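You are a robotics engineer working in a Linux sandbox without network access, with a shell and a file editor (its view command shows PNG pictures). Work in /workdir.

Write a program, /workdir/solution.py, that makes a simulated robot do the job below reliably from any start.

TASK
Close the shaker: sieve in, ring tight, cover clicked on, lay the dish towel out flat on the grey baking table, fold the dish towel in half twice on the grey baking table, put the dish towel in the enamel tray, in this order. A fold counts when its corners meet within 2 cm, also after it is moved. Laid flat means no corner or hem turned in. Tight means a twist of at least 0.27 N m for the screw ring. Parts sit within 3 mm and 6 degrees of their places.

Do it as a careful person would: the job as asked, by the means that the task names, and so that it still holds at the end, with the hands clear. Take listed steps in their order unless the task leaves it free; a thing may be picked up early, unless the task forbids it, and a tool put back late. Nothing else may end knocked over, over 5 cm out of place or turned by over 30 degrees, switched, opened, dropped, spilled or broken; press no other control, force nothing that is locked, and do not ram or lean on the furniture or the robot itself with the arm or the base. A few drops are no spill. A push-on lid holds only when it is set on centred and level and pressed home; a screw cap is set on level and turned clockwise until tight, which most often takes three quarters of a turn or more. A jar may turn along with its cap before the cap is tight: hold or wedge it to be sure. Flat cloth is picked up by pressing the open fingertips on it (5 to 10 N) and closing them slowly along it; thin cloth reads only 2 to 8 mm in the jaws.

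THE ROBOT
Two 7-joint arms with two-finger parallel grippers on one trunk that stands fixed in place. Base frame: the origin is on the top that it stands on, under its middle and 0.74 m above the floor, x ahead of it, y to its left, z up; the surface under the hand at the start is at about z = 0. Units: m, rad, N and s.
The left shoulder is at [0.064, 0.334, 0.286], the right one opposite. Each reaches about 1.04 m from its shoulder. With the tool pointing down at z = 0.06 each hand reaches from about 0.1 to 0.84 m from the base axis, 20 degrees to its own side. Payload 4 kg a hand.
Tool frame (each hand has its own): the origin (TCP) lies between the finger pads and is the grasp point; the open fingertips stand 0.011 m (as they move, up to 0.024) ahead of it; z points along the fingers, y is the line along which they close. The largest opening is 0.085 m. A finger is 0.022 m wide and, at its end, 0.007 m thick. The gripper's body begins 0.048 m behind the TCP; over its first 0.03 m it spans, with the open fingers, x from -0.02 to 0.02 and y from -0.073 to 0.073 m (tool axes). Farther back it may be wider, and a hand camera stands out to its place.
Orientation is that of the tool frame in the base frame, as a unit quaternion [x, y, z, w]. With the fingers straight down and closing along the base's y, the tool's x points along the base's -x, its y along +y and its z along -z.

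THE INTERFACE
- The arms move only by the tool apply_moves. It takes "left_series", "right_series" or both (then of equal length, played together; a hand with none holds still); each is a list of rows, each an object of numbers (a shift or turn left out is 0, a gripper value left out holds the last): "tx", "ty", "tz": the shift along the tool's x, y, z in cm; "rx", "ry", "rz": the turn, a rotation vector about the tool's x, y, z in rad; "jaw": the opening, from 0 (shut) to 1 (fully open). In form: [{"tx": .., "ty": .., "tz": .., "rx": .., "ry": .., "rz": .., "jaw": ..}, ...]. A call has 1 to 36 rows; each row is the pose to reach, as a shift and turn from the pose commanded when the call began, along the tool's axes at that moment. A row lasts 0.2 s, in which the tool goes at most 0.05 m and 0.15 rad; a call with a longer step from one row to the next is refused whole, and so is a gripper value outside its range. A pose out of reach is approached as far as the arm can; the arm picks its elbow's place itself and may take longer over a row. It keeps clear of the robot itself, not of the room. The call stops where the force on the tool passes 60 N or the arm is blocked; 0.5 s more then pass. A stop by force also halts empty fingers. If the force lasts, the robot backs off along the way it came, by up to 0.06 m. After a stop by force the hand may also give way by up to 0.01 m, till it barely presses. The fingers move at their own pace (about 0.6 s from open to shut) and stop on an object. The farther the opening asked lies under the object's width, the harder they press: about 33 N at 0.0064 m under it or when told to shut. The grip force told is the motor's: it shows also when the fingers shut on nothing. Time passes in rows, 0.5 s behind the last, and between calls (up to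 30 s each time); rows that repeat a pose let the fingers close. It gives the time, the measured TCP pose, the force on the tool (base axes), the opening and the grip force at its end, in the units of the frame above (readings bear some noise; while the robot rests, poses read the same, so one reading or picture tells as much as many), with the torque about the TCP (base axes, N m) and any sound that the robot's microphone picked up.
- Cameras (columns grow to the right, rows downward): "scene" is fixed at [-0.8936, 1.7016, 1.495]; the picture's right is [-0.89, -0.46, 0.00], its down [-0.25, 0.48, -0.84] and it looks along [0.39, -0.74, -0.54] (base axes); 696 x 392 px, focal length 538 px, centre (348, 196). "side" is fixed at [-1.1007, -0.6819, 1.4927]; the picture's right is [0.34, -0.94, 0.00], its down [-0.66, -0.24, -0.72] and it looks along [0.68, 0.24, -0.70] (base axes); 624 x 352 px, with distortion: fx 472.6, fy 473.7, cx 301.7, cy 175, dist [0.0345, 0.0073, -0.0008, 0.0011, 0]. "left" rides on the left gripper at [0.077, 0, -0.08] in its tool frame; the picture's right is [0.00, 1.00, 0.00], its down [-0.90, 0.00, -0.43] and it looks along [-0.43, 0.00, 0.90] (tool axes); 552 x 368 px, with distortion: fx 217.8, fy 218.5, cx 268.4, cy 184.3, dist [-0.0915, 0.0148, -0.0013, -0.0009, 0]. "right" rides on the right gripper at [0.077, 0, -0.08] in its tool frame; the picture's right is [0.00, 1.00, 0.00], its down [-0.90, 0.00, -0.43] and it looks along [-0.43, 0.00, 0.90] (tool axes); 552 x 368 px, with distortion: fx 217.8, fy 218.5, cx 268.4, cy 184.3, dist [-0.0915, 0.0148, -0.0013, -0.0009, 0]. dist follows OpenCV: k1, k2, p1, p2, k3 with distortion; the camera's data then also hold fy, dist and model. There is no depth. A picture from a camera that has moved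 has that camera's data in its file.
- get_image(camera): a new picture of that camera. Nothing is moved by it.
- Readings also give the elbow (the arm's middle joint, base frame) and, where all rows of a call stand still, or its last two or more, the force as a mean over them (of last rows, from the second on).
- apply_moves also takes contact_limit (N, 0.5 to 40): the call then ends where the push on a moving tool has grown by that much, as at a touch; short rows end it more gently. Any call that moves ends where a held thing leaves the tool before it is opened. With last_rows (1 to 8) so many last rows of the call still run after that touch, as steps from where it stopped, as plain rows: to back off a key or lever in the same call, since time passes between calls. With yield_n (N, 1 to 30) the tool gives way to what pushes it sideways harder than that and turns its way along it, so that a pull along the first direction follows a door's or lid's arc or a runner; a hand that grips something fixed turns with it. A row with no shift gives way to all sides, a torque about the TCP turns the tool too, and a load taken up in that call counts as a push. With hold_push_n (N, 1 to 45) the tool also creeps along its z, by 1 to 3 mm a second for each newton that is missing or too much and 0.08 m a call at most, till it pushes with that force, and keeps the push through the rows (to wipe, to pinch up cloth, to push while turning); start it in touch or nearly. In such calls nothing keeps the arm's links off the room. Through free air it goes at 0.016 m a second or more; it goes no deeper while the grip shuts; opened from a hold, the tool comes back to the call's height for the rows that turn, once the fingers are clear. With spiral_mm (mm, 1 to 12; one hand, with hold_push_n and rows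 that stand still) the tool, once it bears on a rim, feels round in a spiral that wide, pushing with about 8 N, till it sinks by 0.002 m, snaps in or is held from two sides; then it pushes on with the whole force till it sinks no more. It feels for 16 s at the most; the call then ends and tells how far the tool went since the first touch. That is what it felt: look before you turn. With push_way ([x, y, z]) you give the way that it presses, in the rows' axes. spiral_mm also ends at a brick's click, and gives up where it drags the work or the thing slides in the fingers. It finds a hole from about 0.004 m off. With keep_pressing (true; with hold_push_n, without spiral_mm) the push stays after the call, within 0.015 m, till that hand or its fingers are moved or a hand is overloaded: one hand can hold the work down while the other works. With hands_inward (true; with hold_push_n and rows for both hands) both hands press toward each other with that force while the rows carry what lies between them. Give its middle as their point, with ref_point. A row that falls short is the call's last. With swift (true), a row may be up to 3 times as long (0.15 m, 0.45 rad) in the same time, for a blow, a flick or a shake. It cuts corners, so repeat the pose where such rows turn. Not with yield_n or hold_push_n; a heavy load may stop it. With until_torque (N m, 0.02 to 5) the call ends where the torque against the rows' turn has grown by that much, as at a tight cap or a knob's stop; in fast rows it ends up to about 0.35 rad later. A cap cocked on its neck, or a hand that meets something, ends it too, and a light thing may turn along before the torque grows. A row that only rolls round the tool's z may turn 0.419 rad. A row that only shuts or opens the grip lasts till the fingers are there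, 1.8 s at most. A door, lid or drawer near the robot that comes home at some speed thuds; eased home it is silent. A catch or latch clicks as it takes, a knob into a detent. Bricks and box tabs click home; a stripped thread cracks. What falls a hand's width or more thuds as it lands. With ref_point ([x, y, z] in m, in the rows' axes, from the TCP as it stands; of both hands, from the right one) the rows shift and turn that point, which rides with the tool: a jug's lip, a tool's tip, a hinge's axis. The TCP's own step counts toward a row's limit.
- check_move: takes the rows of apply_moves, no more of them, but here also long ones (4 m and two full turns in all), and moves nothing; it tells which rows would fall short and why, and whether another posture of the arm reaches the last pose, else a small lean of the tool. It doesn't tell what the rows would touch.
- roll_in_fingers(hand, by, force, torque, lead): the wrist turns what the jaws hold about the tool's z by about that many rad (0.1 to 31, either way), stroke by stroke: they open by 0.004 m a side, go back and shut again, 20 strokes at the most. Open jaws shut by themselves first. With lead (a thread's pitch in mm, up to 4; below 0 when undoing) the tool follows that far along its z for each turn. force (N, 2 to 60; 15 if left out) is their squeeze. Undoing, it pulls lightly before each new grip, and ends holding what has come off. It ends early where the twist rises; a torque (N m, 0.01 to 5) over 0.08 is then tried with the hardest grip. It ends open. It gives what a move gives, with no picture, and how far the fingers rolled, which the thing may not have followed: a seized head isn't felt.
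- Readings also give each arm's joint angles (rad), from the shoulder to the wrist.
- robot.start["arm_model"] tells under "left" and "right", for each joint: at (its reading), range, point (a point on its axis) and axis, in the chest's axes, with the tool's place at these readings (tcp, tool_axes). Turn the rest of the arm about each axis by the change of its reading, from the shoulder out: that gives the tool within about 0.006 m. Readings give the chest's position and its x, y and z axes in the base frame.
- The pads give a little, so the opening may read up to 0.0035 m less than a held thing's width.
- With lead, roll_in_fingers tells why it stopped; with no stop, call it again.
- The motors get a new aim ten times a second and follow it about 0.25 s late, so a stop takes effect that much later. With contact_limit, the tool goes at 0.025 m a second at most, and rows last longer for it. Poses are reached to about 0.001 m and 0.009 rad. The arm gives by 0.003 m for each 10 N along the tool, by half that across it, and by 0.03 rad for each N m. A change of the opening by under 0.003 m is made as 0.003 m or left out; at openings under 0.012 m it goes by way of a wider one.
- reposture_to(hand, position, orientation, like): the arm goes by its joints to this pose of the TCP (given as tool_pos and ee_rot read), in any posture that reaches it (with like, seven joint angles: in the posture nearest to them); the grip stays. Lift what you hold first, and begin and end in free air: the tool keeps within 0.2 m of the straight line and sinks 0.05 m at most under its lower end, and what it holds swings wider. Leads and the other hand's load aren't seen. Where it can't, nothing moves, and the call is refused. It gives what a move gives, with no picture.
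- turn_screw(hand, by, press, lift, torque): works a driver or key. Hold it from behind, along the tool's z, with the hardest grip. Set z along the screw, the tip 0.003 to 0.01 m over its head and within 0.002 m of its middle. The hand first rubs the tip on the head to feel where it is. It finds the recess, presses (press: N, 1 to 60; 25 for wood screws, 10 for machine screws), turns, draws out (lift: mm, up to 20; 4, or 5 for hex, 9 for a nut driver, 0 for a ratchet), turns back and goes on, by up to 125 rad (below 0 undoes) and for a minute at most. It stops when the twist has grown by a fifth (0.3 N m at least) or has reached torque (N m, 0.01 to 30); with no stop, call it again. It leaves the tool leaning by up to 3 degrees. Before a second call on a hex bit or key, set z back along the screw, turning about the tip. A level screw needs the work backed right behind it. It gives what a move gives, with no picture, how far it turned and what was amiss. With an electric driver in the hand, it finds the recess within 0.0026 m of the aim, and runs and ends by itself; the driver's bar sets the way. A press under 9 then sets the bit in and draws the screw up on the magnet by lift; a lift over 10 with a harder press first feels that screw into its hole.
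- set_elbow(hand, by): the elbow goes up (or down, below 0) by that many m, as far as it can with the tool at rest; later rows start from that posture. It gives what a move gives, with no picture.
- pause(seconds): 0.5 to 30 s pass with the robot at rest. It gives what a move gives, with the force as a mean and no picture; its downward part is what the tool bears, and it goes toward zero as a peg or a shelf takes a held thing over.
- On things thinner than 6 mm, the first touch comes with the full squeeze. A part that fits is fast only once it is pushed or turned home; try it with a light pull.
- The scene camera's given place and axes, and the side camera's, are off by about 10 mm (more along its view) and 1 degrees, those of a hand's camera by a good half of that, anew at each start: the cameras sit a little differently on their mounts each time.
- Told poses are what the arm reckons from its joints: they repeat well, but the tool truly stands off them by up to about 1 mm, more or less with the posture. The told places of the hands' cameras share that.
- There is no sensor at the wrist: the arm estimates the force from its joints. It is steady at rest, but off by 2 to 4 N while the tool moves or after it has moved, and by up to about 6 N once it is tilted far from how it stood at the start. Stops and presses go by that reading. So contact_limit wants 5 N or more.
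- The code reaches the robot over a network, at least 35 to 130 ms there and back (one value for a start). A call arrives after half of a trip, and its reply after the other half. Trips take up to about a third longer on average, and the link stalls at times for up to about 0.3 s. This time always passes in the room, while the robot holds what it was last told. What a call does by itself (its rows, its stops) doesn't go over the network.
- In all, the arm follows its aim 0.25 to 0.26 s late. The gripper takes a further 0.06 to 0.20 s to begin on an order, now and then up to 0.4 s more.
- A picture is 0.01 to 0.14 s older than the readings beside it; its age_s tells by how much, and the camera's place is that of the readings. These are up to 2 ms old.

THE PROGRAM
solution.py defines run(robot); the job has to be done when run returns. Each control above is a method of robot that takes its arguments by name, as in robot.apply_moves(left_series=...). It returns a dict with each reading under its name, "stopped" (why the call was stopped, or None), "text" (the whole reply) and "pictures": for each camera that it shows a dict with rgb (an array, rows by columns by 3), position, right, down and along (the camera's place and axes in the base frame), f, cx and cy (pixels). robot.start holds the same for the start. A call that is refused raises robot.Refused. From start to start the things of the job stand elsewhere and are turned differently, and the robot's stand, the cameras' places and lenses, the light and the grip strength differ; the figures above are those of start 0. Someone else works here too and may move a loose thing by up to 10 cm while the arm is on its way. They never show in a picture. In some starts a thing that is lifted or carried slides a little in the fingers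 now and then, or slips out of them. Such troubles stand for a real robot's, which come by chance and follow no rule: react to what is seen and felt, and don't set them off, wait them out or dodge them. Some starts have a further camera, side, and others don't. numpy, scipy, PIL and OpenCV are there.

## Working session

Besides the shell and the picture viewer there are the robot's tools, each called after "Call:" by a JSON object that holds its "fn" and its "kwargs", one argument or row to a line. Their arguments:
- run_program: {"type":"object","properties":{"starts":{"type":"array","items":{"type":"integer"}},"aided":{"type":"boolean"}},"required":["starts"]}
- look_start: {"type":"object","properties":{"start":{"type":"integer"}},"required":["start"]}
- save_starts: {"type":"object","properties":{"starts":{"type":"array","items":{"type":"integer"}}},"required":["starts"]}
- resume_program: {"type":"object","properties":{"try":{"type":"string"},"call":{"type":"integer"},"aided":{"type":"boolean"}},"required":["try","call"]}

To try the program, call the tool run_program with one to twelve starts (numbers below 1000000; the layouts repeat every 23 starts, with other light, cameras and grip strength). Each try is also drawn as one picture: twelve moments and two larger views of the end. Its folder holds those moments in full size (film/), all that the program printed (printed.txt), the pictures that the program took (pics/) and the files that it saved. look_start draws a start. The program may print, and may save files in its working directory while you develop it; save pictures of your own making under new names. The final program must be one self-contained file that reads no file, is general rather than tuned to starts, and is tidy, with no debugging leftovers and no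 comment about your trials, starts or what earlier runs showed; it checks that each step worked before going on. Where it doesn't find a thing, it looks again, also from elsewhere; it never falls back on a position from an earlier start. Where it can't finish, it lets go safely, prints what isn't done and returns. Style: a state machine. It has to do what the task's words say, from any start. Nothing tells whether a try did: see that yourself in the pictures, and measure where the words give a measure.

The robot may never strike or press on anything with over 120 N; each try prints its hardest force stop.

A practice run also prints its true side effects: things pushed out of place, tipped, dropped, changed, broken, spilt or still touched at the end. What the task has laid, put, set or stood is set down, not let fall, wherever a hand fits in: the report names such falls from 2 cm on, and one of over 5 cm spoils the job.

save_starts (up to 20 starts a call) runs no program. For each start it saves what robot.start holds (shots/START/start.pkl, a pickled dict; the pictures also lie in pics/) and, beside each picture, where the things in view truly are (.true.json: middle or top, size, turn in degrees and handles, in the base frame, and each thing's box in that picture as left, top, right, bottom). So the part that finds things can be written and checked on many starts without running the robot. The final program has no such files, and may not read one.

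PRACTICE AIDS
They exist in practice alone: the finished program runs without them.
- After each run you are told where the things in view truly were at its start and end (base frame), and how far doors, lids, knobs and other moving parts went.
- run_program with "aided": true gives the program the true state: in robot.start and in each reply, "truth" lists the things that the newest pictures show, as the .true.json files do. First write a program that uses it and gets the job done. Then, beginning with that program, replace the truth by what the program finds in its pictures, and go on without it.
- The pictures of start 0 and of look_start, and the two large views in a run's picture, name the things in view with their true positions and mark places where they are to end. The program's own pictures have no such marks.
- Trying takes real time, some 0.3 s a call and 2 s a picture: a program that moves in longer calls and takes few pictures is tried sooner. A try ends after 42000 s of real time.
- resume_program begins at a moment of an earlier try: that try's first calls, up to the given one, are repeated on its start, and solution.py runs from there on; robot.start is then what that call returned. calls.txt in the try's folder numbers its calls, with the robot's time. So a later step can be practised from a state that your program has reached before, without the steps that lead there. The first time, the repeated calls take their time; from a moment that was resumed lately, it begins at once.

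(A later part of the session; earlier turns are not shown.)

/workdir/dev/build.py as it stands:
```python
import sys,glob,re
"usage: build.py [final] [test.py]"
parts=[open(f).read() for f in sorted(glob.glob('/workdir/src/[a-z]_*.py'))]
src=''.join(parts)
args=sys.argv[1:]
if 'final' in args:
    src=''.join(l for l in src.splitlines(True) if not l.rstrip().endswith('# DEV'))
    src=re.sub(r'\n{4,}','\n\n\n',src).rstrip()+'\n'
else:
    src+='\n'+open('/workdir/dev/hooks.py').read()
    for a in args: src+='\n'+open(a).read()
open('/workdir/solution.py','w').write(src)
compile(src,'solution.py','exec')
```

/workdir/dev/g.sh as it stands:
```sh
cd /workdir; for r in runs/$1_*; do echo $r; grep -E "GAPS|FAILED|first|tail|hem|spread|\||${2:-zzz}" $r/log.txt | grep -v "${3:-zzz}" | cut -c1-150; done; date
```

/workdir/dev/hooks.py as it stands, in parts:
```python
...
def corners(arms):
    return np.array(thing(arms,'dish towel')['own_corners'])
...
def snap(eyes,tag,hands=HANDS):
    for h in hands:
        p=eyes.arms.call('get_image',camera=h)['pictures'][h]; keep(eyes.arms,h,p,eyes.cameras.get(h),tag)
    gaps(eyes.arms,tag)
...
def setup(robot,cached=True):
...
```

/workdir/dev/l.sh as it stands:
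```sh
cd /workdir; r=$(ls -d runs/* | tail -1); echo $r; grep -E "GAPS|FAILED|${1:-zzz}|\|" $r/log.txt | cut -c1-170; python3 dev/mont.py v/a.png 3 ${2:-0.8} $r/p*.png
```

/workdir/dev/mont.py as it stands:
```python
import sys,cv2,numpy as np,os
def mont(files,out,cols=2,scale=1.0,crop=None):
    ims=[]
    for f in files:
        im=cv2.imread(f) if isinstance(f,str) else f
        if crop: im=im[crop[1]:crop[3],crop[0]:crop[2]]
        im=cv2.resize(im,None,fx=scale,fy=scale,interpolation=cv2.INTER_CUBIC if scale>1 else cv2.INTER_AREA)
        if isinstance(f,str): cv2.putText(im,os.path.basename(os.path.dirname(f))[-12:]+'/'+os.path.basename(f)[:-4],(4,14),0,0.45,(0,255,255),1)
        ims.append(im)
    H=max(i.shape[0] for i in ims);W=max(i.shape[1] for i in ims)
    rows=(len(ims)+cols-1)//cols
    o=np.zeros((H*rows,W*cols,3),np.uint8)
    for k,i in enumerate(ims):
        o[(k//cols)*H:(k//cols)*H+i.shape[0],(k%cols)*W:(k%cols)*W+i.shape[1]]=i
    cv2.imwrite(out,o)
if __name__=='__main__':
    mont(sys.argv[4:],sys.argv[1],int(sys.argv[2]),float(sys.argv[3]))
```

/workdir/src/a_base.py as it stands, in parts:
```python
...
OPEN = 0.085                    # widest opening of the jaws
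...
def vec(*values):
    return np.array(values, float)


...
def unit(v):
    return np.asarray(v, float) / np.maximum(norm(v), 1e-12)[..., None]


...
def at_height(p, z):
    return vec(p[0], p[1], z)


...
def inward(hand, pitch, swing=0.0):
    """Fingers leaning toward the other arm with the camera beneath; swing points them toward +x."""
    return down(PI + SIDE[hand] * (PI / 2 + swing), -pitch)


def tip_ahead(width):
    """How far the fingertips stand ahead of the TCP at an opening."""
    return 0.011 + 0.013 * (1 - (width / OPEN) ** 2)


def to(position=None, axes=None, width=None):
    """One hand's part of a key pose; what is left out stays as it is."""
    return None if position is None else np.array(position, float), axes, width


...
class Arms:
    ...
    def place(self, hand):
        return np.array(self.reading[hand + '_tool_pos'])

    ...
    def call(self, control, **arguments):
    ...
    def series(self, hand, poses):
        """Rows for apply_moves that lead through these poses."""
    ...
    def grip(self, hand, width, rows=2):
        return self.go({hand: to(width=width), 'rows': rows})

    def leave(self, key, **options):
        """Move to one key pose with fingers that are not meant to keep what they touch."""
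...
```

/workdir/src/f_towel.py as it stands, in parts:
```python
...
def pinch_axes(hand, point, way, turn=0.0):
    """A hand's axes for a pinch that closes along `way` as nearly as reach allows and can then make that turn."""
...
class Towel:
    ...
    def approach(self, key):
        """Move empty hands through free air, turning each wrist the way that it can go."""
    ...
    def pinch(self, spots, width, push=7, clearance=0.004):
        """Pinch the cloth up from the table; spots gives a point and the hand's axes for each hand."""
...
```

Call:
{"fn": "run_program", "kwargs": {
  "starts": [3,6],
  "aided": true
}}

```text
start 3: the program ran to its end; ended at 222 s after 101 calls; force stops 0; side effects: none; picture: runs/049_start3/film.png
truly, at the start (base frame, m): sieve top middle [0.226, 0.212, 0.022], turned 130.0 degrees; screw ring middle [0.041, 0.22, 0.02], turned -144.0 degrees; dust cover middle [0.112, 0.088, 0.019], turned 70.0 degrees; dish towel middle [0.156, -0.186, 0.025], its own corners [[0.227, -0.292, 0.001], [0.125, -0.169, 0.001], [0.03, -0.14, 0.003], [0.232, -0.243, 0.026]], 15% lying open; grey baking table top [0.33, -0.23, 0.0], turned 90.0 degrees; towel tray top [0.129, -0.594, 0.004], turned -90.0 degrees; enamel tray middle [0.129, -0.594, 0.014], turned -90.0 degrees
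truly, at the end (base frame, m): sieve top middle [0.226, 0.212, 0.022], turned 130.0 degrees; screw ring middle [0.041, 0.22, 0.02], turned -144.0 degrees; dust cover middle [0.112, 0.088, 0.019], turned 70.0 degrees; dish towel middle [0.429, 0.006, 0.001], its own corners [[0.267, -0.236, 0.019], [0.281, 0.228, 0.021], [0.6, 0.246, 0.001], [0.564, -0.208, 0.001]], 98% lying open; grey baking table top [0.33, -0.23, 0.0], turned 90.0 degrees; towel tray top [0.129, -0.594, 0.004], turned -90.0 degrees; shaker can middle [0.195, 0.125, 0.055], turned -90.0 degrees; small drying board middle [0.135, 0.16, 0.006], turned -90.0 degrees

start 6: the program ran to its end; ended at 146 s after 62 calls; force stops 0; side effects: none; picture: runs/049_start6/film.png
truly, at the start (base frame, m): sieve top middle [0.216, 0.207, 0.022], turned -63.0 degrees; screw ring middle [0.049, 0.214, 0.02], turned 28.0 degrees; dust cover middle [0.107, 0.112, 0.019], turned 44.0 degrees; dish towel middle [0.157, -0.206, 0.027], its own corners [[0.221, -0.309, 0.001], [0.12, -0.196, 0.001], [0.02, -0.173, 0.002], [0.231, -0.275, 0.044]], 15% lying open; grey baking table top [0.33, -0.23, 0.0], turned 90.0 degrees; towel tray top [0.133, -0.656, 0.004], turned -70.0 degrees; enamel tray middle [0.133, -0.656, 0.014], turned -70.0 degrees; shaker can middle [0.195, 0.125, 0.055], turned -90.0 degrees
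truly, at the end (base frame, m): sieve top middle [0.216, 0.207, 0.022], turned -63.0 degrees; screw ring middle [0.049, 0.214, 0.02], turned 28.0 degrees; dust cover middle [0.107, 0.112, 0.019], turned 44.0 degrees; dish towel middle [0.374, 0.046, 0.006], its own corners [[0.3, -0.201, 0.026], [0.282, 0.219, 0.012], [0.596, 0.241, 0.013], [0.409, 0.052, 0.009]], 45% lying open; grey baking table top [0.33, -0.23, 0.0], turned 90.0 degrees; towel tray top [0.133, -0.656, 0.004], turned -70.0 degrees; shaker can middle [0.195, 0.125, 0.055], turned -90.0 degrees; small drying board middle [0.135, 0.16, 0.006], turned -90.0 degrees
truly, parts that move: pink mailer right front ear turns from 90 (shut) to 0 (open) degrees: -0 at the start, -0 to -0 on the way, -0 at the end; pink mailer front wall turns from 90 (shut) to 0 (open) degrees: 0 at the start, 0 to 0 on the way, 0 at the end; pink mailer right outer wall turns from 90 (shut) to 0 (open) degrees: -0 at the start, -0 to -0 on the way, -0 at the end; pink mailer right inner wall turns from 90 (shut) to 0 (open) degrees: 0 at the start, 0 to 0 on the way, 0 at the end; pink mailer back wall turns from 90 (shut) to 0 (open) degrees: -0 at the start, -0 to -0 on the way, -0 at the end; pink mailer left front ear turns from 90 (shut) to 0 (open) degrees: -0 at the start, -0 to -0 on the way, -0 at the end; pink mailer left outer wall turns from 90 (shut) to 0 (open) degrees: 0 at the start, 0 to 0 on the way, 0 at the end; pink mailer left lid wing turns from 90 (shut) to 0 (open) degrees: 0 at the start, 0 to 0 on the way, 0 at the end
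```

```bash
cd /workdir; sh dev/g.sh 049; ls runs/049_start3 runs/049_start6 | grep png | tr '\n' ' '
```

```text
runs/049_start3
GAPS survey (227 -292 1) (125 -169 1) (30 -140 3) (232 -243 26) 01:159 32:227 03:55 12:99 02:248 13:132 0.15
first right [0.2769, -0.2414, 0.0] [0.2709, -0.2044, 0.0] [0.8167, 0.577, -0.0] 1.8867
GAPS shut (238 -283 1) (129 -168 1) (38 -149 4) (246 -234 15) 01:158 32:224 03:51 12:93 02:240 13:135 0.14
GAPS hang (464 267 503) (518 340 239) (428 348 181) (452 289 410) 01:279 32:237 03:96 12:107 02:333 13:190 0.09
GAPS survey (423 -456 10) (540 -77 1) (416 42 1) (465 -356 1) 01:396 32:401 03:108 12:171 02:498 13:288 0.33
tail [0.414, 0.041, 0.0] 1.608 length 0.4447
GAPS shut (423 -456 10) (540 -78 1) (424 55 1) (465 -356 1) 01:395 32:413 03:108 12:176 02:511 13:287 0.33
GAPS shut (423 -457 10) (541 -79 1) (403 20 6) (465 -356 1) 01:396 32:381 03:109 12:169 02:477 13:287 0.3
GAPS hang (442 -331 55) (447 -344 366) (469 -303 606) (491 -370 149) 01:311 32:462 03:112 12:244 02:552 13:222 0.1
GAPS survey (465 -72 1) (447 204 15) (470 383 24) (478 -16 12) 01:276 32:399 03:58 12:180 02:455 13:222 0.35
tail [0.467, -0.064, 0.0] 1.713 length 0.4638
GAPS shut (469 -54 1) (448 204 16) (470 383 24) (472 -13 19) 01:259 32:396 03:44 12:180 02:437 13:218 0.34
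GAPS hang (472 307 602) (515 395 170) (511 323 51) (444 317 294) 01:442 32:252 03:309 12:139 02:552 13:162 0.1
GAPS survey (467 -386 20) (550 71 6) (500 154 8) (420 -164 1) 01:464 32:327 03:227 12:96 02:541 13:268 0.41
tail [0.501, 0.152, 0.0] 1.9415 length 0.5532
GAPS shut (467 -386 20) (547 72 4) (514 145 13) (420 -164 1) 01:465 32:323 03:227 12:80 02:533 13:268 0.41
GAPS taut (600 -294 369) (577 117 140) (599 299 383) (615 -94 113) 01:471 32:477 03:325 12:304 02:593 13:216 0.13
GAPS laid (290 -286 9) (504 122 1) (298 291 17) (539 -92 6) 01:460 32:452 03:315 12:266 02:577 13:216 0.55
GAPS survey (272 -290 11) (504 122 1) (298 288 23) (539 -92 6) 01:472 32:450 03:332 12:265 02:578 13:216 0.57
hem [0.276, -0.291, 0.0] [0.499, 0.124, 0.0] len 0.471 straight -0.04 bare 0.19 blunt 0.00 -> -0.09
hem [0.535, -0.088, 0.0] [0.299, 0.289, 0.0] len 0.445 straight 0.71 bare 0.56 blunt 0.00 -> 0.69
spread True {'left': -2.1366205985419398, 'right': 0.8993112018829219}
GAPS shut (269 -273 15) (506 125 1) (299 274 3) (527 -88 7) 01:463 32:427 03:317 12:255 02:547 13:214 0.55
GAPS shut (263 -261 14) (508 138 1) (292 287 10) (527 -89 7) 01:468 32:443 03:315 12:262 02:548 13:227 0.56
    | stopped in row 17 (right hand): the force on the tool changed by as much as was asked; the commanded pose now lies on the row's line, as far alo
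GAPS taut (623 -233 82) (601 246 146) (533 202 394) (599 -243 374) 01:483 32:450 03:293 12:260 02:542 13:539 0.17
GAPS laid (603 -213 1) (528 272 1) (260 190 66) (294 -236 13) 01:490 32:430 03:310 12:287 02:533 13:559 0.88
GAPS survey (604 -213 1) (526 270 1) (221 192 53) (278 -246 12) 01:489 32:443 03:327 12:319 02:559 13:572 0.91
hem [0.595, -0.213, 0.0] [0.519, 0.268, 0.0] len 0.487 straight 0.99 bare 1.00 blunt 0.13 -> 1.30
spread True {'left': -1.7138757364903707, 'right': 1.5979324961558667}
GAPS shut (592 -199 2) (521 255 1) (236 191 52) (293 -247 12) 01:459 32:443 03:302 12:296 02:530 13:551 0.92
    | stopped in row 9 (left hand): the force on the tool changed by as much as was asked; the commanded pose now lies on the row's line, as far along
GAPS taut (599 -233 367) (603 223 366) (593 272 80) (583 -204 45) 01:456 32:477 03:323 12:290 02:580 13:534 0.1
GAPS laid (288 -229 9) (292 220 2) (601 247 1) (566 -206 1) 01:449 32:454 03:279 12:310 02:569 13:506 0.97
GAPS survey (267 -236 19) (281 228 21) (600 246 1) (564 -208 1) 01:464 32:455 03:298 12:320 02:586 13:520 0.98
runs/049_start6
GAPS survey (221 -309 1) (120 -196 1) (20 -173 2) (231 -275 44) 01:151 32:238 03:55 12:102 02:242 13:142 0.15
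first right [0.2686, -0.2662, 0.0] [0.2706, -0.2812, 0.0] [0.9131, -0.4077, -0.0] 1.671
GAPS shut (225 -311 1) (120 -197 1) (23 -175 3) (230 -280 7) 01:154 32:232 03:31 12:99 02:243 13:137 0.15
GAPS hang (485 316 623) (531 333 135) (494 258 32) (536 293 342) 01:490 32:314 03:286 12:132 02:593 13:210 0.08
GAPS survey (454 -354 26) (438 36 3) (544 107 1) (521 -185 8) 01:391 32:292 03:182 12:127 02:470 13:236 0.41
tail [0.543, 0.102, 0.0] 1.6329 length 0.5063
GAPS shut (453 -354 25) (442 41 3) (540 93 1) (524 -183 7) 01:395 32:276 03:186 12:110 02:456 13:238 0.4
GAPS hang (483 -331 38) (394 -296 332) (468 -307 605) (544 -354 160) 01:309 32:453 03:138 12:283 02:567 13:235 0.09
GAPS survey (468 -187 1) (406 163 1) (468 381 16) (553 -12 1) 01:355 32:402 03:194 12:227 02:568 13:228 0.39
tail [0.466, -0.178, 0.0] 1.7673 length 0.5766
GAPS shut (465 -168 1) (406 163 1) (468 381 17) (553 -12 1) 01:336 32:402 03:179 12:227 02:549 13:228 0.39
GAPS taut (599 -294 369) (594 76 152) (600 293 366) (610 -102 121) 01:428 32:464 03:313 12:304 02:587 13:181 0.13
GAPS laid (289 -283 7) (505 86 1) (287 285 6) (522 -116 8) 01:427 32:464 03:286 12:295 02:568 13:202 0.5
GAPS survey (277 -303 1) (505 86 1) (272 277 1) (522 -116 8) 01:450 32:465 03:308 12:301 02:580 13:202 0.57
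hem [0.267, -0.296, 0.0] [0.502, 0.085, 0.0] len 0.448 straight -0.12 bare 0.31 blunt 0.03 -> -0.28
spread True {'left': -0.9625200132900988, 'right': 2.4375681059562826}
GAPS shut (274 -288 14) (493 81 1) (266 244 1) (530 -134 8) 01:429 32:461 03:298 12:279 02:532 13:218 0.52
    | stopped in row 10 (left hand): the force on the tool changed by as much as was asked; the commanded pose now lies on the row's line, as far alon
GAPS taut (585 -213 375) (600 224 368) (590 273 78) (642 54 261) 01:437 32:290 03:295 12:294 02:569 13:205 0.15
GAPS laid (283 -207 24) (289 216 8) (595 241 13) (409 52 9) 01:423 32:265 03:288 12:307 02:546 13:203 0.44
GAPS survey (300 -201 26) (282 219 12) (596 241 13) (409 52 9) 01:420 32:265 03:276 12:314 02:532 13:209 0.45
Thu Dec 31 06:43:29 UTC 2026
film.png p003r.png p008r.png p010map.png p010r.png p014rshut.png p017lhang.png p019l.png p019map.png p023lshut.png p029lshut.png p034rhang.png p036map.png p036r.png p040rshut.png p045lhang.png p047l.png p047map.png p051lshut.png p054ltaut.png p056llaid.png p057rlaid.png p061l.png p062map.png p062r.png p066lshut.png p067rshut.png p073lshut.png p076ltaut.png p078llaid.png p079rlaid.png p084l.png p085map.png p085r.png p089lshut.png p090rshut.png p093ltaut.png p095llaid.png p096rlaid.png p100l.png p101map.png p101r.png film.png p003r.png p008r.png p010map.png p010r.png p014rshut.png p017lhang.png p019l.png p019map.png p023lshut.png p028rhang.png p030map.png p030r.png p034rshut.png p037ltaut.png p039llaid.png p040rlaid.png p044l.png p045map.png p045r.png p049lshut.png p050rshut.png p053ltaut.png p055llaid.png p056rlaid.png p061l.png p062map.png p062r.png 
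```

```bash
cd /workdir; r=runs/049_start3; python3 dev/mont.py v/a.png 3 0.6 $r/p019map.png $r/p036map.png $r/p047map.png $r/p062map.png $r/p085map.png $r/p101map.png runs/049_start6/p030map.png runs/049_start6/p045map.png runs/049_start6/p062map.png
```

```text
(no output)
```

View /workdir/v/a.png

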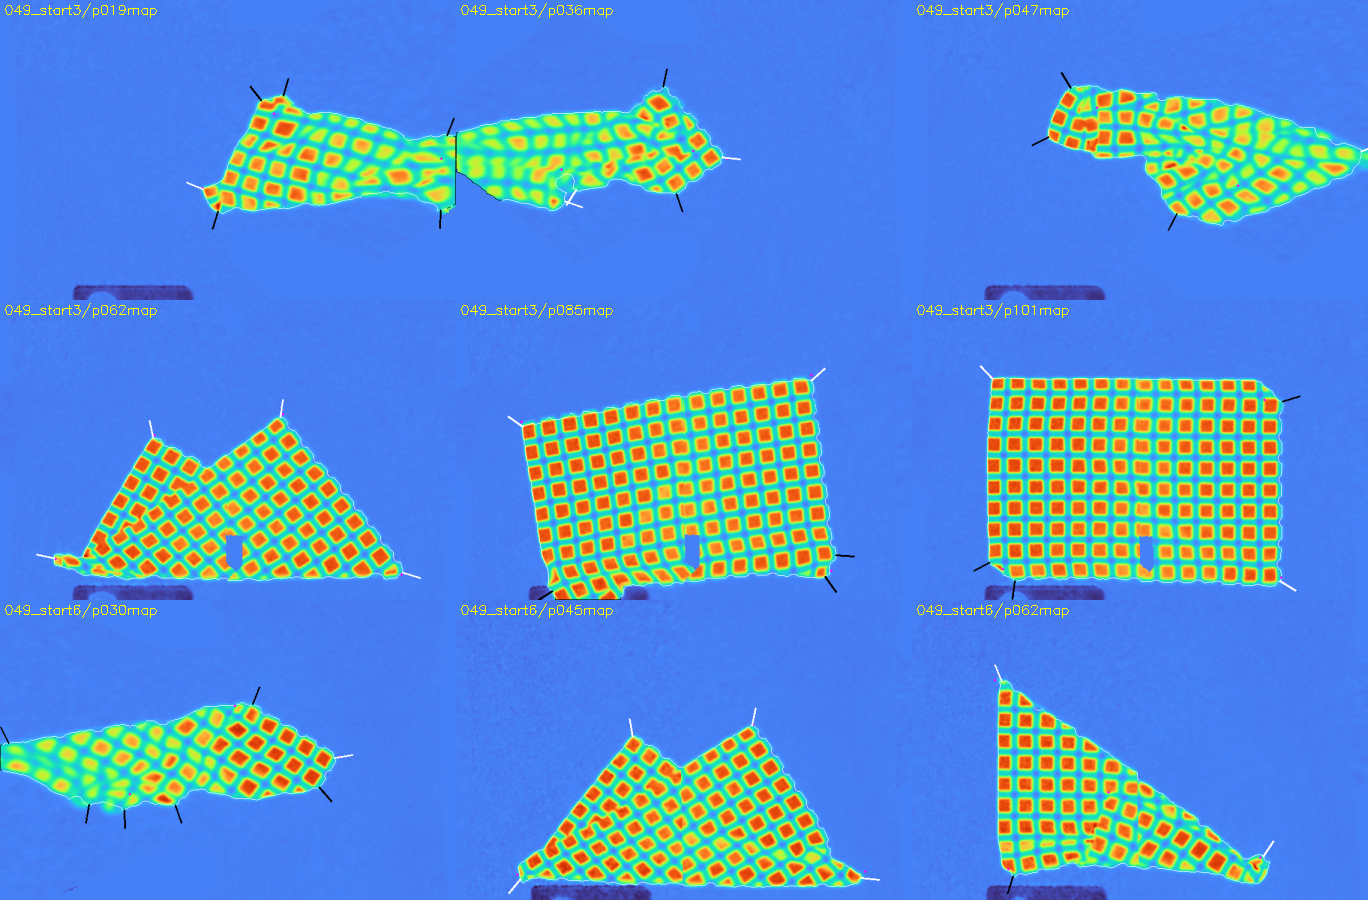

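```bash
cd /workdir; r=runs/049_start3; python3 dev/mont.py v/a.png 3 0.83 $r/p084l.png $r/p085r.png $r/p093ltaut.png $r/p096rlaid.png $r/p100l.png $r/p101r.png $r/p023lshut.png $r/p066lshut.png $r/p073lshut.png; sed -n '/^62 pic/,/^79/p' $r/log.txt | cut -c1-170
```

```text
62 pic p062r
GAPS survey (272 -290 11) (504 122 1) (298 288 23) (539 -92 6) 01:472 32:450 03:332 12:265 02:578 13:216 0.57
hem [0.276, -0.291, 0.0] [0.499, 0.124, 0.0] len 0.471 straight -0.04 bare 0.19 blunt 0.00 -> -0.09
hem [0.535, -0.088, 0.0] [0.299, 0.289, 0.0] len 0.445 straight 0.71 bare 0.56 blunt 0.00 -> 0.69
spread True {'left': -2.1366205985419398, 'right': 0.8993112018829219}
63 apply t=144.2(7) l [0.2891, 0.2811, 0.0857] F[1.0, 0.2, -0.3] w0.0385 g0 r [0.5256, -0.0869, 0.0851] F[-0.1, -1.5, 2.3] w0.0385 g0
64 apply t=145.2(3) l [0.2883, 0.2822, 0.0271] F[0.9, -0.5, 0.4] w0.0389 g0 r [0.5264, -0.0862, 0.0261] F[0.3, -1.4, 1.6] w0.0385 g0
65 apply t=152.5(52) l [0.2893, 0.2817, 0.0276] F[0.6, -1.4, 6.6] w0.0000 g6 r [0.5263, -0.0852, 0.0251] F[-2.2, -1.5, 7.1] w0.0014 g38
GAPS shut (269 -273 15) (506 125 1) (299 274 3) (527 -88 7) 01:463 32:427 03:317 12:255 02:547 13:214 0.55
68 apply t=154.9(16) l [0.2895, 0.2818, 0.028] F[0.4, -1.4, 0.0] w0.0299 g0
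69 apply t=155.9(7) l [0.2888, 0.2819, 0.0752] F[-0.5, 0.0, -1.3] w0.0299 g0
70 apply t=157.2(8) l [0.2859, 0.2699, 0.0826] F[-1.0, 0.3, -1.5] w0.0601 g0
71 apply t=158.1(7) l [0.2849, 0.2694, 0.0229] F[0.3, 0.3, -1.3] w0.0601 g0
72 apply t=175.1(138) l [0.2858, 0.2692, 0.0269] F[-2.2, -0.8, 6.2] w0.0025 g8
GAPS shut (263 -261 14) (508 138 1) (292 287 10) (527 -89 7) 01:468 32:443 03:315 12:262 02:548 13:227 0.56
74 apply t=180.4(52) l [0.5878, 0.2039, 0.389] F[-0.9, -2.9, -4.2] w0.0022 g6 r [0.5886, -0.2055, 0.3875] F[-0.3, -0.6, -1.3] w0.0014 g38
75 apply t=184.4(43) l [0.588, 0.2405, 0.3905] F[1.3, -3.8, -3.2] w0.0022 g6 r [0.5885, -0.2411, 0.3887] F[-0.6, 2.0, -0.2] w0.0014 g38
    | stopped in row 17 (right hand): the force on the tool changed by as much as was asked; the commanded pose now lies on the row's line, as far along as the tool got
GAPS taut (623 -233 82) (601 246 146) (533 202 394) (599 -243 374) 01:483 32:450 03:293 12:260 02:542 13:539 0.17
77 apply t=188.3(36) l [0.2934, 0.2357, 0.0317] F[-0.7, -0.3, 1.8] w0.0022 g6 r [0.2941, -0.2348, 0.031] F[-0.8, 0.0, 1.9] w0.0014 g38
GAPS laid (603 -213 1) (528 272 1) (260 190 66) (294 -236 13) 01:490 32:430 03:310 12:287 02:533 13:559 0.88
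80 apply t=189.4(9) l [0.2936, 0.2337, 0.0328] F[-1.5, -0.3, -1.9] w0.0400 g0 r [0.2944, -0.2334, 0.0337] F[-1.9, -0.6, 0.7] w0.0396 g0
81 apply t=190.4(7) l [0.2878, 0.242, 0.0937] F[0.9, -1.5, -0.5] w0.0400 g0 r [0.2882, -0.2415, 0.0939] F[-0.4, 0.0, -2.0] w0.0396 g0
82 apply t=194.4(9) l [0.389, 0.2112, 0.28] F[0.0, 0.2, -3.3] w0.0850 g0 r [0.3905, -0.2104, 0.2797] F[-0.3, -1.0, 0.2] w0.0850 g0
83 apply t=198.6(9) l [0.4905, 0.1798, 0.2808] F[0.0, -2.2, -0.6] w0.0850 g0 r [0.4905, -0.1806, 0.2794] F[-0.3, -0.8, 0.1] w0.0850 g0
84 pic p084l
85 pic p085r
GAPS survey (604 -213 1) (526 270 1) (221 192 53) (278 -246 12) 01:489 32:443 03:327 12:319 02:559 13:572 0.91
hem [0.595, -0.213, 0.0] [0.519, 0.268, 0.0] len 0.487 straight 0.99 bare 1.00 blunt 0.13 -> 1.30
spread True {'left': -1.7138757364903707, 'right': 1.5979324961558667}
86 apply t=201.4(6) l [0.5136, 0.2617, 0.0851] F[-0.7, -0.8, -0.8] w0.0385 g0 r [0.5882, -0.206, 0.085] F[-0.7, 0.1, 1.2] w0.0382 g0
87 apply t=202.5(4) l [0.5137, 0.2616, 0.0254] F[-2.2, 0.2, -1.0] w0.0385 g0 r [0.589, -0.2066, 0.0259] F[-1.1, -1.0, 0.4] w0.0382 g0
88 apply t=205.7(25) l [0.5162, 0.256, 0.0254] F[-1.9, -4.3, 7.7] w0.0022 g45 r [0.5892, -0.201, 0.0252] F[-2.7, 4.4, 7.8] w0.0014 g29
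GAPS shut (592 -199 2) (521 255 1) (236 191 52) (293 -247 12) 01:459 32:443 03:302 12:296 02:530 13:551 0.92
91 apply t=210.6(46) l [0.5873, 0.2239, 0.3861] F[0.3, -2.1, -4.1] w0.0022 g44 r [0.5892, -0.2242, 0.3878] F[-0.8, 0.0, -1.0] w0.0014 g29
92 apply t=212.9(14) l [0.5873, 0.2347, 0.3882] F[0.4, -4.5, -3.6] w0.0022 g44 r [0.5885, -0.2352, 0.3887] F[0.8, 1.9, -0.3] w0.0014 g29
    | stopped in row 9 (left hand): the force on the tool changed by as much as was asked; the commanded pose now lies on the row's line, as far along as the tool got
GAPS taut (599 -233 367) (603 223 366) (593 272 80) (583 -204 45) 01:456 32:477 03:323 12:290 02:580 13:534 0.1
94 apply t=216.8(27) l [0.2927, 0.2309, 0.0307] F[0.4, -0.6, 0.6] w0.0022 g44 r [0.292, -0.2308, 0.0322] F[0.1, 0.1, 0.7] w0.0014 g29
GAPS laid (288 -229 9) (292 220 2) (601 247 1) (566 -206 1) 01:449 32:454 03:279 12:310 02:569 13:506 0.97
97 apply t=217.9(5) l [0.294, 0.2266, 0.0345] F[-0.6, 1.2, -0.5] w0.0400 g0 r [0.2946, -0.2271, 0.0337] F[-0.8, -1.4, -0.4] w0.0396 g0
98 apply t=219.0(4) l [0.2891, 0.2361, 0.0933] F[-0.2, -1.1, -1.2] w0.0400 g0 r [0.2872, -0.2349, 0.0938] F[-1.6, -0.8, 0.0] w0.0396 g0
99 apply t=221.4(3) l [0.4895, 0.1797, 0.2814] F[-1.8, -1.2, -1.8] w0.0853 g0 r [0.4911, -0.1803, 0.2793] F[-0.6, -0.9, -0.1] w0.0853 g0
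100 pic p100l
101 pic p101r
GAPS survey (267 -236 19) (281 228 21) (600 246 1) (564 -208 1) 01:464 32:455 03:298 12:320 02:586 13:520 0.98
```

View /workdir/v/a.png

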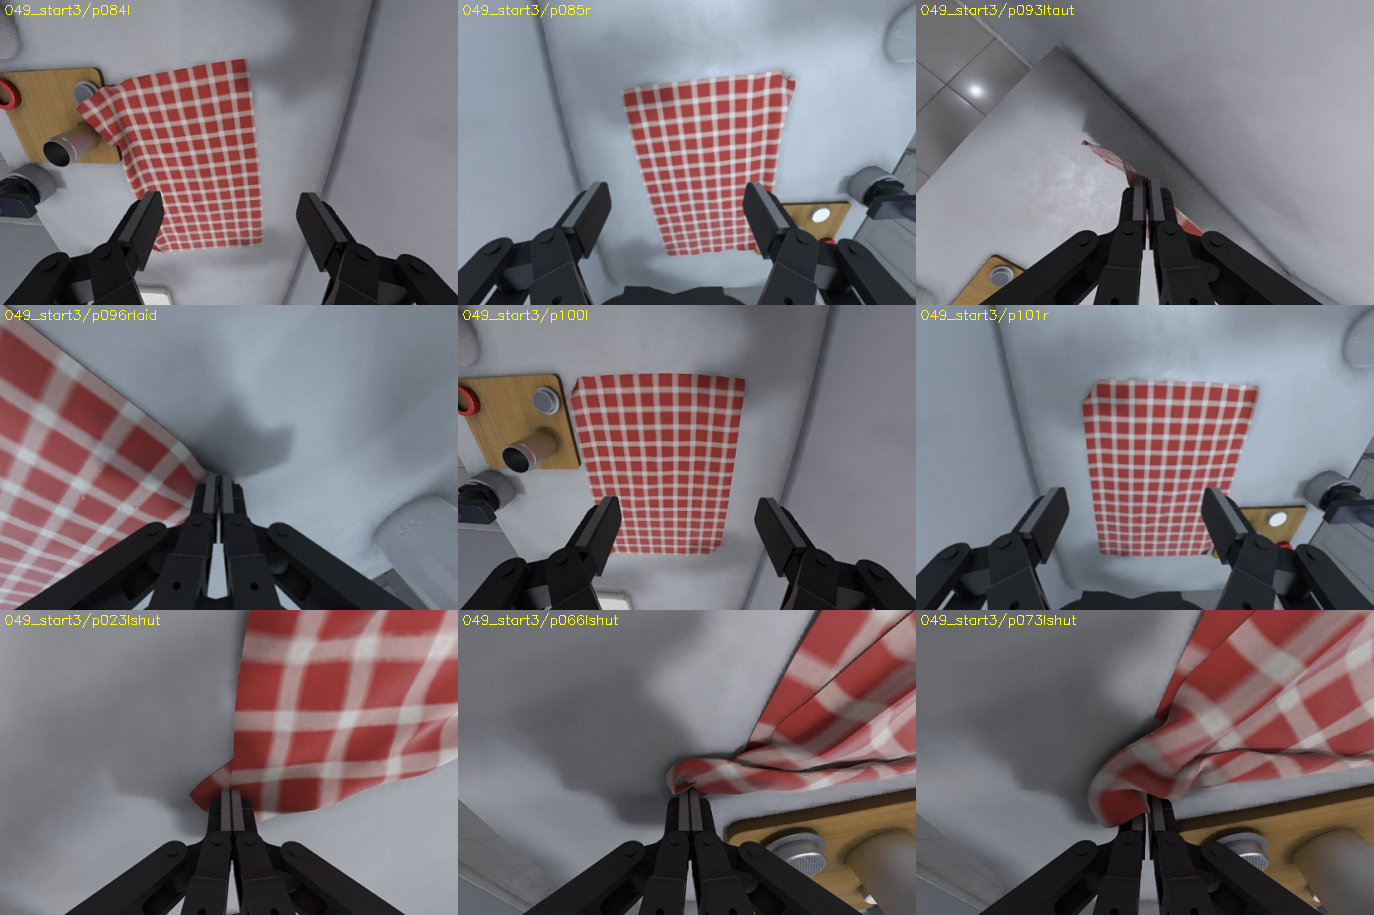

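```bash
cd /workdir; grep -B2 "GAPS shut" runs/049_start[36]/log.txt | grep apply | grep -v "w0.0[36]" | cut -c16-170; cat > dev/t.py <<'E'
def tipat(p,ax,z): return to(at_height(p,z)-ax[:,2]*tip_ahead(0),ax,0)
def run(robot):
    arms,eyes,towel=setup(robot)
    N=vec(0.601,-0.246,0); out=unit(vec(1,-1,0)); ax=pinch_axes('right',N,out)
    towel.approach({'right':tipat(N-out*0.034,ax,0.05)}); snap(eyes,'a',['right'])
    for i in range(2):
        c=corners(arms)[3]; d=(N-c)@out; p=N-out*(0.034+0.028*i)
        arms.leave({'right':tipat(p,ax,0.03)}); arms.leave({'right':tipat(p,ax,0.004)})
        q=arms.place('right'); rows=arms.series('right',[(q-out*s,ax,0) for s in (0,0,0,0.01,0.02,0.03)])
        arms.call('apply_moves',right_series=rows,hold_push_n=5); snap(eyes,'b',['right'])
        arms.leave({'right':to(arms.place('right')+Z*0.04)}); snap(eyes,'c',['right'])
E
python3 dev/build.py dev/t.py
```

```text
/log.txt-13 apply t=41.1(30) r [0.261, -0.2072, 0.0297] F[-1.0, -3.0, 7.9] w0.0029 g45
/log.txt-22 apply t=60.4(19) l [0.4112, 0.0304, 0.0264] F[0.6, -2.8, 5.6] w0.0000 g36
/log.txt-28 apply t=73.2(77) l [0.4067, 0.0185, 0.0263] F[0.3, -0.5, 5.8] w0.0032 g17
/log.txt-39 apply t=101.7(55) r [0.469, -0.0546, 0.0249] F[-1.0, 0.3, 6.2] w0.0022 g21
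/log.txt-50 apply t=124.2(13) l [0.5075, 0.1423, 0.0251] F[-1.0, -0.7, 6.2] w0.0014 g38
/log.txt-65 apply t=152.5(52) l [0.2893, 0.2817, 0.0276] F[0.6, -1.4, 6.6] w0.0000 g6 r [0.5263, -0.0852, 0.0251] F[-2.2, -1.5, 7.1] w0.0014 g38
/log.txt-72 apply t=175.1(138) l [0.2858, 0.2692, 0.0269] F[-2.2, -0.8, 6.2] w0.0025 g8
/log.txt-88 apply t=205.7(25) l [0.5162, 0.256, 0.0254] F[-1.9, -4.3, 7.7] w0.0022 g45 r [0.5892, -0.201, 0.0252] F[-2.7, 4.4, 7.8] w0.0014 g29
/log.txt-13 apply t=43.7(53) r [0.2601, -0.2827, 0.0273] F[0.3, 0.8, 5.4] w0.0030 g15
/log.txt-22 apply t=70.1(44) l [0.5402, 0.092, 0.0251] F[-1.1, -1.8, 5.9] w0.0019 g21
/log.txt-33 apply t=99.1(48) r [0.4656, -0.1677, 0.0253] F[0.1, 2.7, 6.8] w0.0022 g16
/log.txt-48 apply t=122.8(21) l [0.4926, 0.0815, 0.025] F[-4.4, -2.0, 7.6] w0.0019 g39 r [0.2614, -0.2864, 0.0267] F[0.2, 2.5, 6.0] w0.0022 g42
```

Call:
{"fn": "resume_program", "kwargs": {
  "try": "049_start3",
  "call": 101,
  "aided": true
}}

```text
start 3: the program ran to its end; ended at 235 s after 14 calls; force stops 0; side effects: none; picture: runs/050_start3/film.png
truly, at the start (base frame, m): sieve top middle [0.226, 0.212, 0.022], turned 130.0 degrees; screw ring middle [0.041, 0.22, 0.02], turned -144.0 degrees; dust cover middle [0.112, 0.088, 0.019], turned 70.0 degrees; dish towel middle [0.156, -0.186, 0.025], its own corners [[0.227, -0.292, 0.001], [0.125, -0.169, 0.001], [0.03, -0.14, 0.003], [0.232, -0.243, 0.026]], 15% lying open; grey baking table top [0.33, -0.23, 0.0], turned 90.0 degrees; towel tray top [0.129, -0.594, 0.004], turned -90.0 degrees; enamel tray middle [0.129, -0.594, 0.014], turned -90.0 degrees
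truly, at the end (base frame, m): sieve top middle [0.226, 0.212, 0.022], turned 130.0 degrees; screw ring middle [0.041, 0.22, 0.02], turned -144.0 degrees; dust cover middle [0.112, 0.088, 0.019], turned 70.0 degrees; dish towel middle [0.428, 0.007, 0.001], its own corners [[0.267, -0.236, 0.019], [0.281, 0.228, 0.021], [0.6, 0.246, 0.001], [0.553, -0.2, 0.001]], 97% lying open; grey baking table top [0.33, -0.23, 0.0], turned 90.0 degrees; towel tray top [0.129, -0.594, 0.004], turned -90.0 degrees; shaker can middle [0.195, 0.125, 0.055], turned -90.0 degrees; small drying board middle [0.135, 0.16, 0.006], turned -90.0 degrees
```

```bash
cd /workdir; sh dev/l.sh apply
```

```text
runs/050_start3
1 apply t=226.2(8) r [0.5774, -0.2225, 0.0737] F[-0.8, -0.7, 1.0] w0.0000 g34
GAPS a (267 -236 19) (281 228 21) (600 246 1) (564 -208 1) 01:464 32:455 03:298 12:320 02:586 13:520 0.98
3 apply t=227.0(1) r [0.5766, -0.2218, 0.0542] F[-1.0, -1.1, 0.7] w0.0000 g35
4 apply t=227.8(2) r [0.5775, -0.2216, 0.0284] F[-1.0, -1.6, 1.5] w0.0000 g35
5 apply t=229.5(8) r [0.5563, -0.2015, 0.0253] F[0.8, -1.9, 3.2] w0.0000 g35
GAPS b (267 -236 19) (281 228 21) (600 246 1) (543 -187 1) 01:464 32:436 03:280 12:320 02:586 13:491 0.96
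7 apply t=230.4(3) r [0.5558, -0.2007, 0.0633] F[-0.6, -0.6, 0.6] w0.0000 g35
GAPS c (267 -236 19) (281 228 21) (600 246 1) (557 -204 1) 01:464 32:452 03:292 12:320 02:586 13:513 0.97
9 apply t=231.3(1) r [0.5576, -0.2024, 0.0545] F[-0.8, -1.0, 1.4] w0.0000 g35
10 apply t=232.0(2) r [0.5569, -0.2027, 0.0282] F[-0.5, -0.5, 0.3] w0.0000 g34
11 apply t=233.8(9) r [0.5375, -0.1806, 0.0254] F[1.8, -2.9, 5.2] w0.0000 g34
GAPS b (267 -236 19) (281 228 21) (600 246 1) (538 -182 0) 01:464 32:432 03:276 12:320 02:586 13:484 0.95
13 apply t=234.7(3) r [0.5357, -0.1809, 0.0628] F[-0.7, -0.3, 0.3] w0.0000 g35
GAPS c (267 -236 19) (281 228 21) (600 246 1) (553 -200 1) 01:464 32:448 03:288 12:320 02:586 13:507 0.97
```

View /workdir/v/a.png

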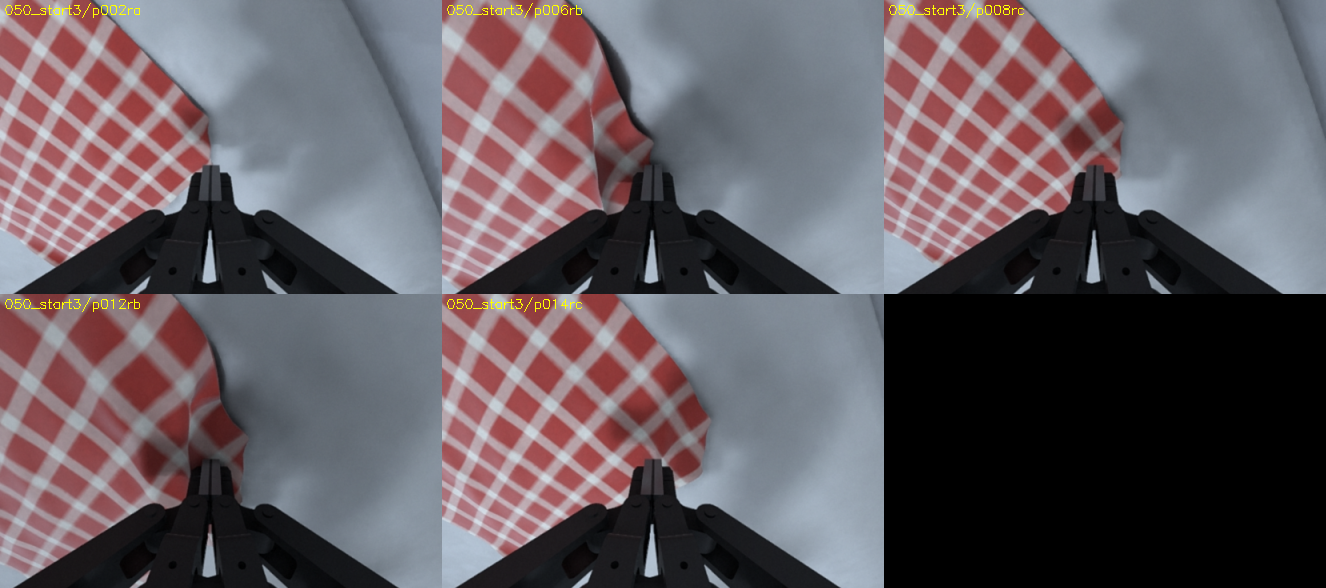

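```bash
cd /workdir; cat > dev/t.py <<'E'
def tipat(p,ax,z): return to(at_height(p,z)-ax[:,2]*tip_ahead(0),ax,0)
def run(robot):
    arms,eyes,towel=setup(robot)
    N=vec(0.601,-0.246,0); out=unit(vec(1,-1,0)); p=N-out*0.085; ax=pinch_axes('right',p,np.cross(Z,out))
    towel.approach({'left':to((0.6,-0.02,0.09),inward('left',0.9),OPEN)})
    towel.pinch({'right':(p,ax)},0.046,push=8)
    for s,z in ((0,0.04),(0,0.08),(0,0.12),(0.03,0.09),(0.02,0.05),(0,0.025),(-0.02,0.01)):
        arms.leave({'right':tipat(p+out*s,ax,z)}); snap(eyes,'z%d'%(z*1000),['left'])
    arms.leave({'right':tipat(p,ax,0.008)}); arms.grip('right',0.04); arms.leave({'right':to(arms.place('right')+Z*0.06)}); snap(eyes,'end')
E
python3 dev/build.py dev/t.py
```

```text
(no output)
```

Call:
{"fn": "resume_program", "kwargs": {
  "try": "049_start3",
  "call": 101,
  "aided": true
}}

```text
start 3: the program ran to its end; ended at 244 s after 24 calls; force stops 0; side effects: none; picture: runs/051_start3/film.png
truly, at the start (base frame, m): sieve top middle [0.226, 0.212, 0.022], turned 130.0 degrees; screw ring middle [0.041, 0.22, 0.02], turned -144.0 degrees; dust cover middle [0.112, 0.088, 0.019], turned 70.0 degrees; dish towel middle [0.156, -0.186, 0.025], its own corners [[0.227, -0.292, 0.001], [0.125, -0.169, 0.001], [0.03, -0.14, 0.003], [0.232, -0.243, 0.026]], 15% lying open; grey baking table top [0.33, -0.23, 0.0], turned 90.0 degrees; towel tray top [0.129, -0.594, 0.004], turned -90.0 degrees; enamel tray middle [0.129, -0.594, 0.014], turned -90.0 degrees
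truly, at the end (base frame, m): sieve top middle [0.226, 0.212, 0.022], turned 130.0 degrees; screw ring middle [0.041, 0.22, 0.02], turned -144.0 degrees; dust cover middle [0.112, 0.088, 0.019], turned 70.0 degrees; dish towel middle [0.437, -0.004, 0.001], its own corners [[0.275, -0.251, 0.015], [0.289, 0.218, 0.021], [0.609, 0.232, 0.001], [0.574, -0.213, 0.001]], 96% lying open; grey baking table top [0.33, -0.23, 0.0], turned 90.0 degrees; towel tray top [0.129, -0.594, 0.004], turned -90.0 degrees; shaker can middle [0.195, 0.125, 0.055], turned -90.0 degrees
```

```bash
cd /workdir; sh dev/l.sh apply 0.6
```

```text
runs/051_start3
1 apply t=223.9(3) l [0.6014, -0.0188, 0.0904] F[-2.1, -1.8, -6.5] w0.0853 g0
2 apply t=226.1(3) r [0.5403, -0.1866, 0.0831] F[-1.2, -0.5, 0.3] w0.0464 g0
3 apply t=227.2(2) r [0.5408, -0.1856, 0.0242] F[-0.6, -0.4, 0.8] w0.0464 g0
4 apply t=235.0(39) r [0.5424, -0.1854, 0.0248] F[-0.8, -0.8, 7.0] w0.0000 g36
GAPS shut (286 -254 15) (289 218 21) (609 232 1) (564 -205 1) 01:472 32:439 03:282 12:320 02:583 13:504 0.92
6 apply t=235.8(5) r [0.5386, -0.1862, 0.0595] F[-0.4, -0.2, 0.2] w0.0000 g36
GAPS z40 (275 -251 15) (289 218 21) (609 232 1) (574 -213 1) 01:469 32:446 03:301 12:320 02:587 13:517 0.96
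8 apply t=236.7(2) r [0.5411, -0.1858, 0.1043] F[-0.5, -1.9, -0.9] w0.0000 g35
GAPS z80 (275 -251 15) (289 218 21) (609 232 1) (574 -213 1) 01:469 32:446 03:301 12:320 02:587 13:517 0.96
10 apply t=237.6(2) r [0.5416, -0.1865, 0.1449] F[-1.2, -1.2, 0.4] w0.0000 g36
GAPS z120 (275 -251 15) (289 218 21) (609 232 1) (574 -213 1) 01:469 32:446 03:301 12:320 02:587 13:517 0.96
12 apply t=238.5(2) r [0.5609, -0.2073, 0.1132] F[-0.8, 0.9, 0.2] w0.0000 g36
GAPS z90 (275 -251 15) (289 218 21) (609 232 1) (574 -213 1) 01:469 32:446 03:301 12:320 02:587 13:517 0.96
14 apply t=239.3(2) r [0.5565, -0.1989, 0.0744] F[-2.0, -0.1, 0.7] w0.0000 g35
GAPS z50 (275 -251 15) (289 218 21) (609 232 1) (574 -213 1) 01:469 32:446 03:301 12:320 02:587 13:517 0.96
16 apply t=240.2(2) r [0.5396, -0.1869, 0.048] F[0.7, 0.3, 1.0] w0.0000 g36
GAPS z25 (275 -251 15) (289 218 21) (609 232 1) (574 -213 1) 01:469 32:446 03:301 12:320 02:587 13:517 0.96
18 apply t=241.1(1) r [0.5276, -0.1715, 0.0349] F[0.5, -0.6, 0.4] w0.0000 g36
GAPS z10 (275 -251 15) (289 218 21) (609 232 1) (574 -213 1) 01:469 32:446 03:301 12:320 02:587 13:517 0.96
20 apply t=241.9(3) r [0.5411, -0.1856, 0.032] F[-1.5, -1.0, 0.7] w0.0000 g36
21 apply t=243.3(3) r [0.5411, -0.1858, 0.0319] F[-1.4, -0.7, 0.5] w0.0400 g0
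22 apply t=244.2(1) r [0.5403, -0.1855, 0.092] F[-0.4, -1.1, 0.2] w0.0400 g0
GAPS end (275 -251 15) (289 218 21) (609 232 1) (574 -213 1) 01:469 32:446 03:301 12:320 02:587 13:517 0.96
```

View /workdir/v/a.png

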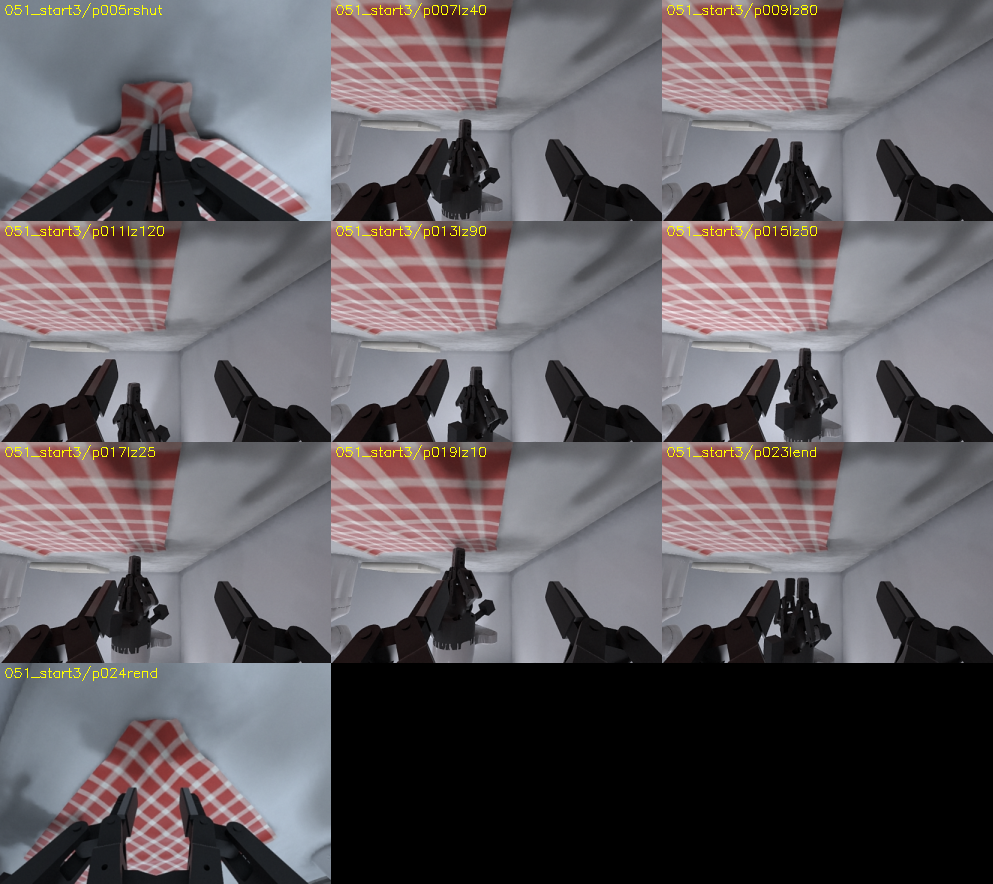

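```bash
cd /workdir; cat > dev/t.py <<'E'
def tipat(p,ax,z): return to(at_height(p,z)-ax[:,2]*tip_ahead(0),ax,0)
def run(robot):
    arms,eyes,towel=setup(robot)
    N=vec(0.601,-0.246,0); out=unit(vec(1,-1,0)); p=N+vec(-0.085,0.018,0); ax=pinch_axes('right',p,X)
    towel.approach({'left':to((0.6,-0.02,0.09),inward('left',0.9),OPEN)})
    towel.pinch({'right':(p,ax)},0.055,push=9)
    for s,z in ((0,0.04),(0,0.08),(0,0.13),(0.03,0.09),(0.02,0.05),(0,0.025),(-0.02,0.01)):
        arms.leave({'right':tipat(p+X*s,ax,z)}); snap(eyes,'z%d'%(z*1000),['left'])
    arms.leave({'right':tipat(p,ax,0.008)}); arms.grip('right',0.04); arms.leave({'right':to(arms.place('right')+Z*0.06)}); snap(eyes,'end')
E
python3 dev/build.py dev/t.py
```

```text
(no output)
```

Call:
{"fn": "resume_program", "kwargs": {
  "try": "049_start3",
  "call": 101,
  "aided": true
}}

```text
start 3: the program ran to its end; ended at 240 s after 24 calls; force stops 0; side effects: none; picture: runs/052_start3/film.png
truly, at the start (base frame, m): sieve top middle [0.226, 0.212, 0.022], turned 130.0 degrees; screw ring middle [0.041, 0.22, 0.02], turned -144.0 degrees; dust cover middle [0.112, 0.088, 0.019], turned 70.0 degrees; dish towel middle [0.156, -0.186, 0.025], its own corners [[0.227, -0.292, 0.001], [0.125, -0.169, 0.001], [0.03, -0.14, 0.003], [0.232, -0.243, 0.026]], 15% lying open; grey baking table top [0.33, -0.23, 0.0], turned 90.0 degrees; towel tray top [0.129, -0.594, 0.004], turned -90.0 degrees; enamel tray middle [0.129, -0.594, 0.014], turned -90.0 degrees
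truly, at the end (base frame, m): sieve top middle [0.226, 0.212, 0.022], turned 130.0 degrees; screw ring middle [0.041, 0.22, 0.02], turned -144.0 degrees; dust cover middle [0.112, 0.088, 0.019], turned 70.0 degrees; dish towel middle [0.453, -0.028, 0.004], its own corners [[0.35, -0.292, 0.003], [0.293, 0.178, 0.021], [0.612, 0.207, 0.001], [0.553, -0.194, 0.001]], 83% lying open; grey baking table top [0.33, -0.23, 0.0], turned 90.0 degrees; towel tray top [0.129, -0.594, 0.004], turned -90.0 degrees; shaker can middle [0.195, 0.125, 0.055], turned -90.0 degrees
```

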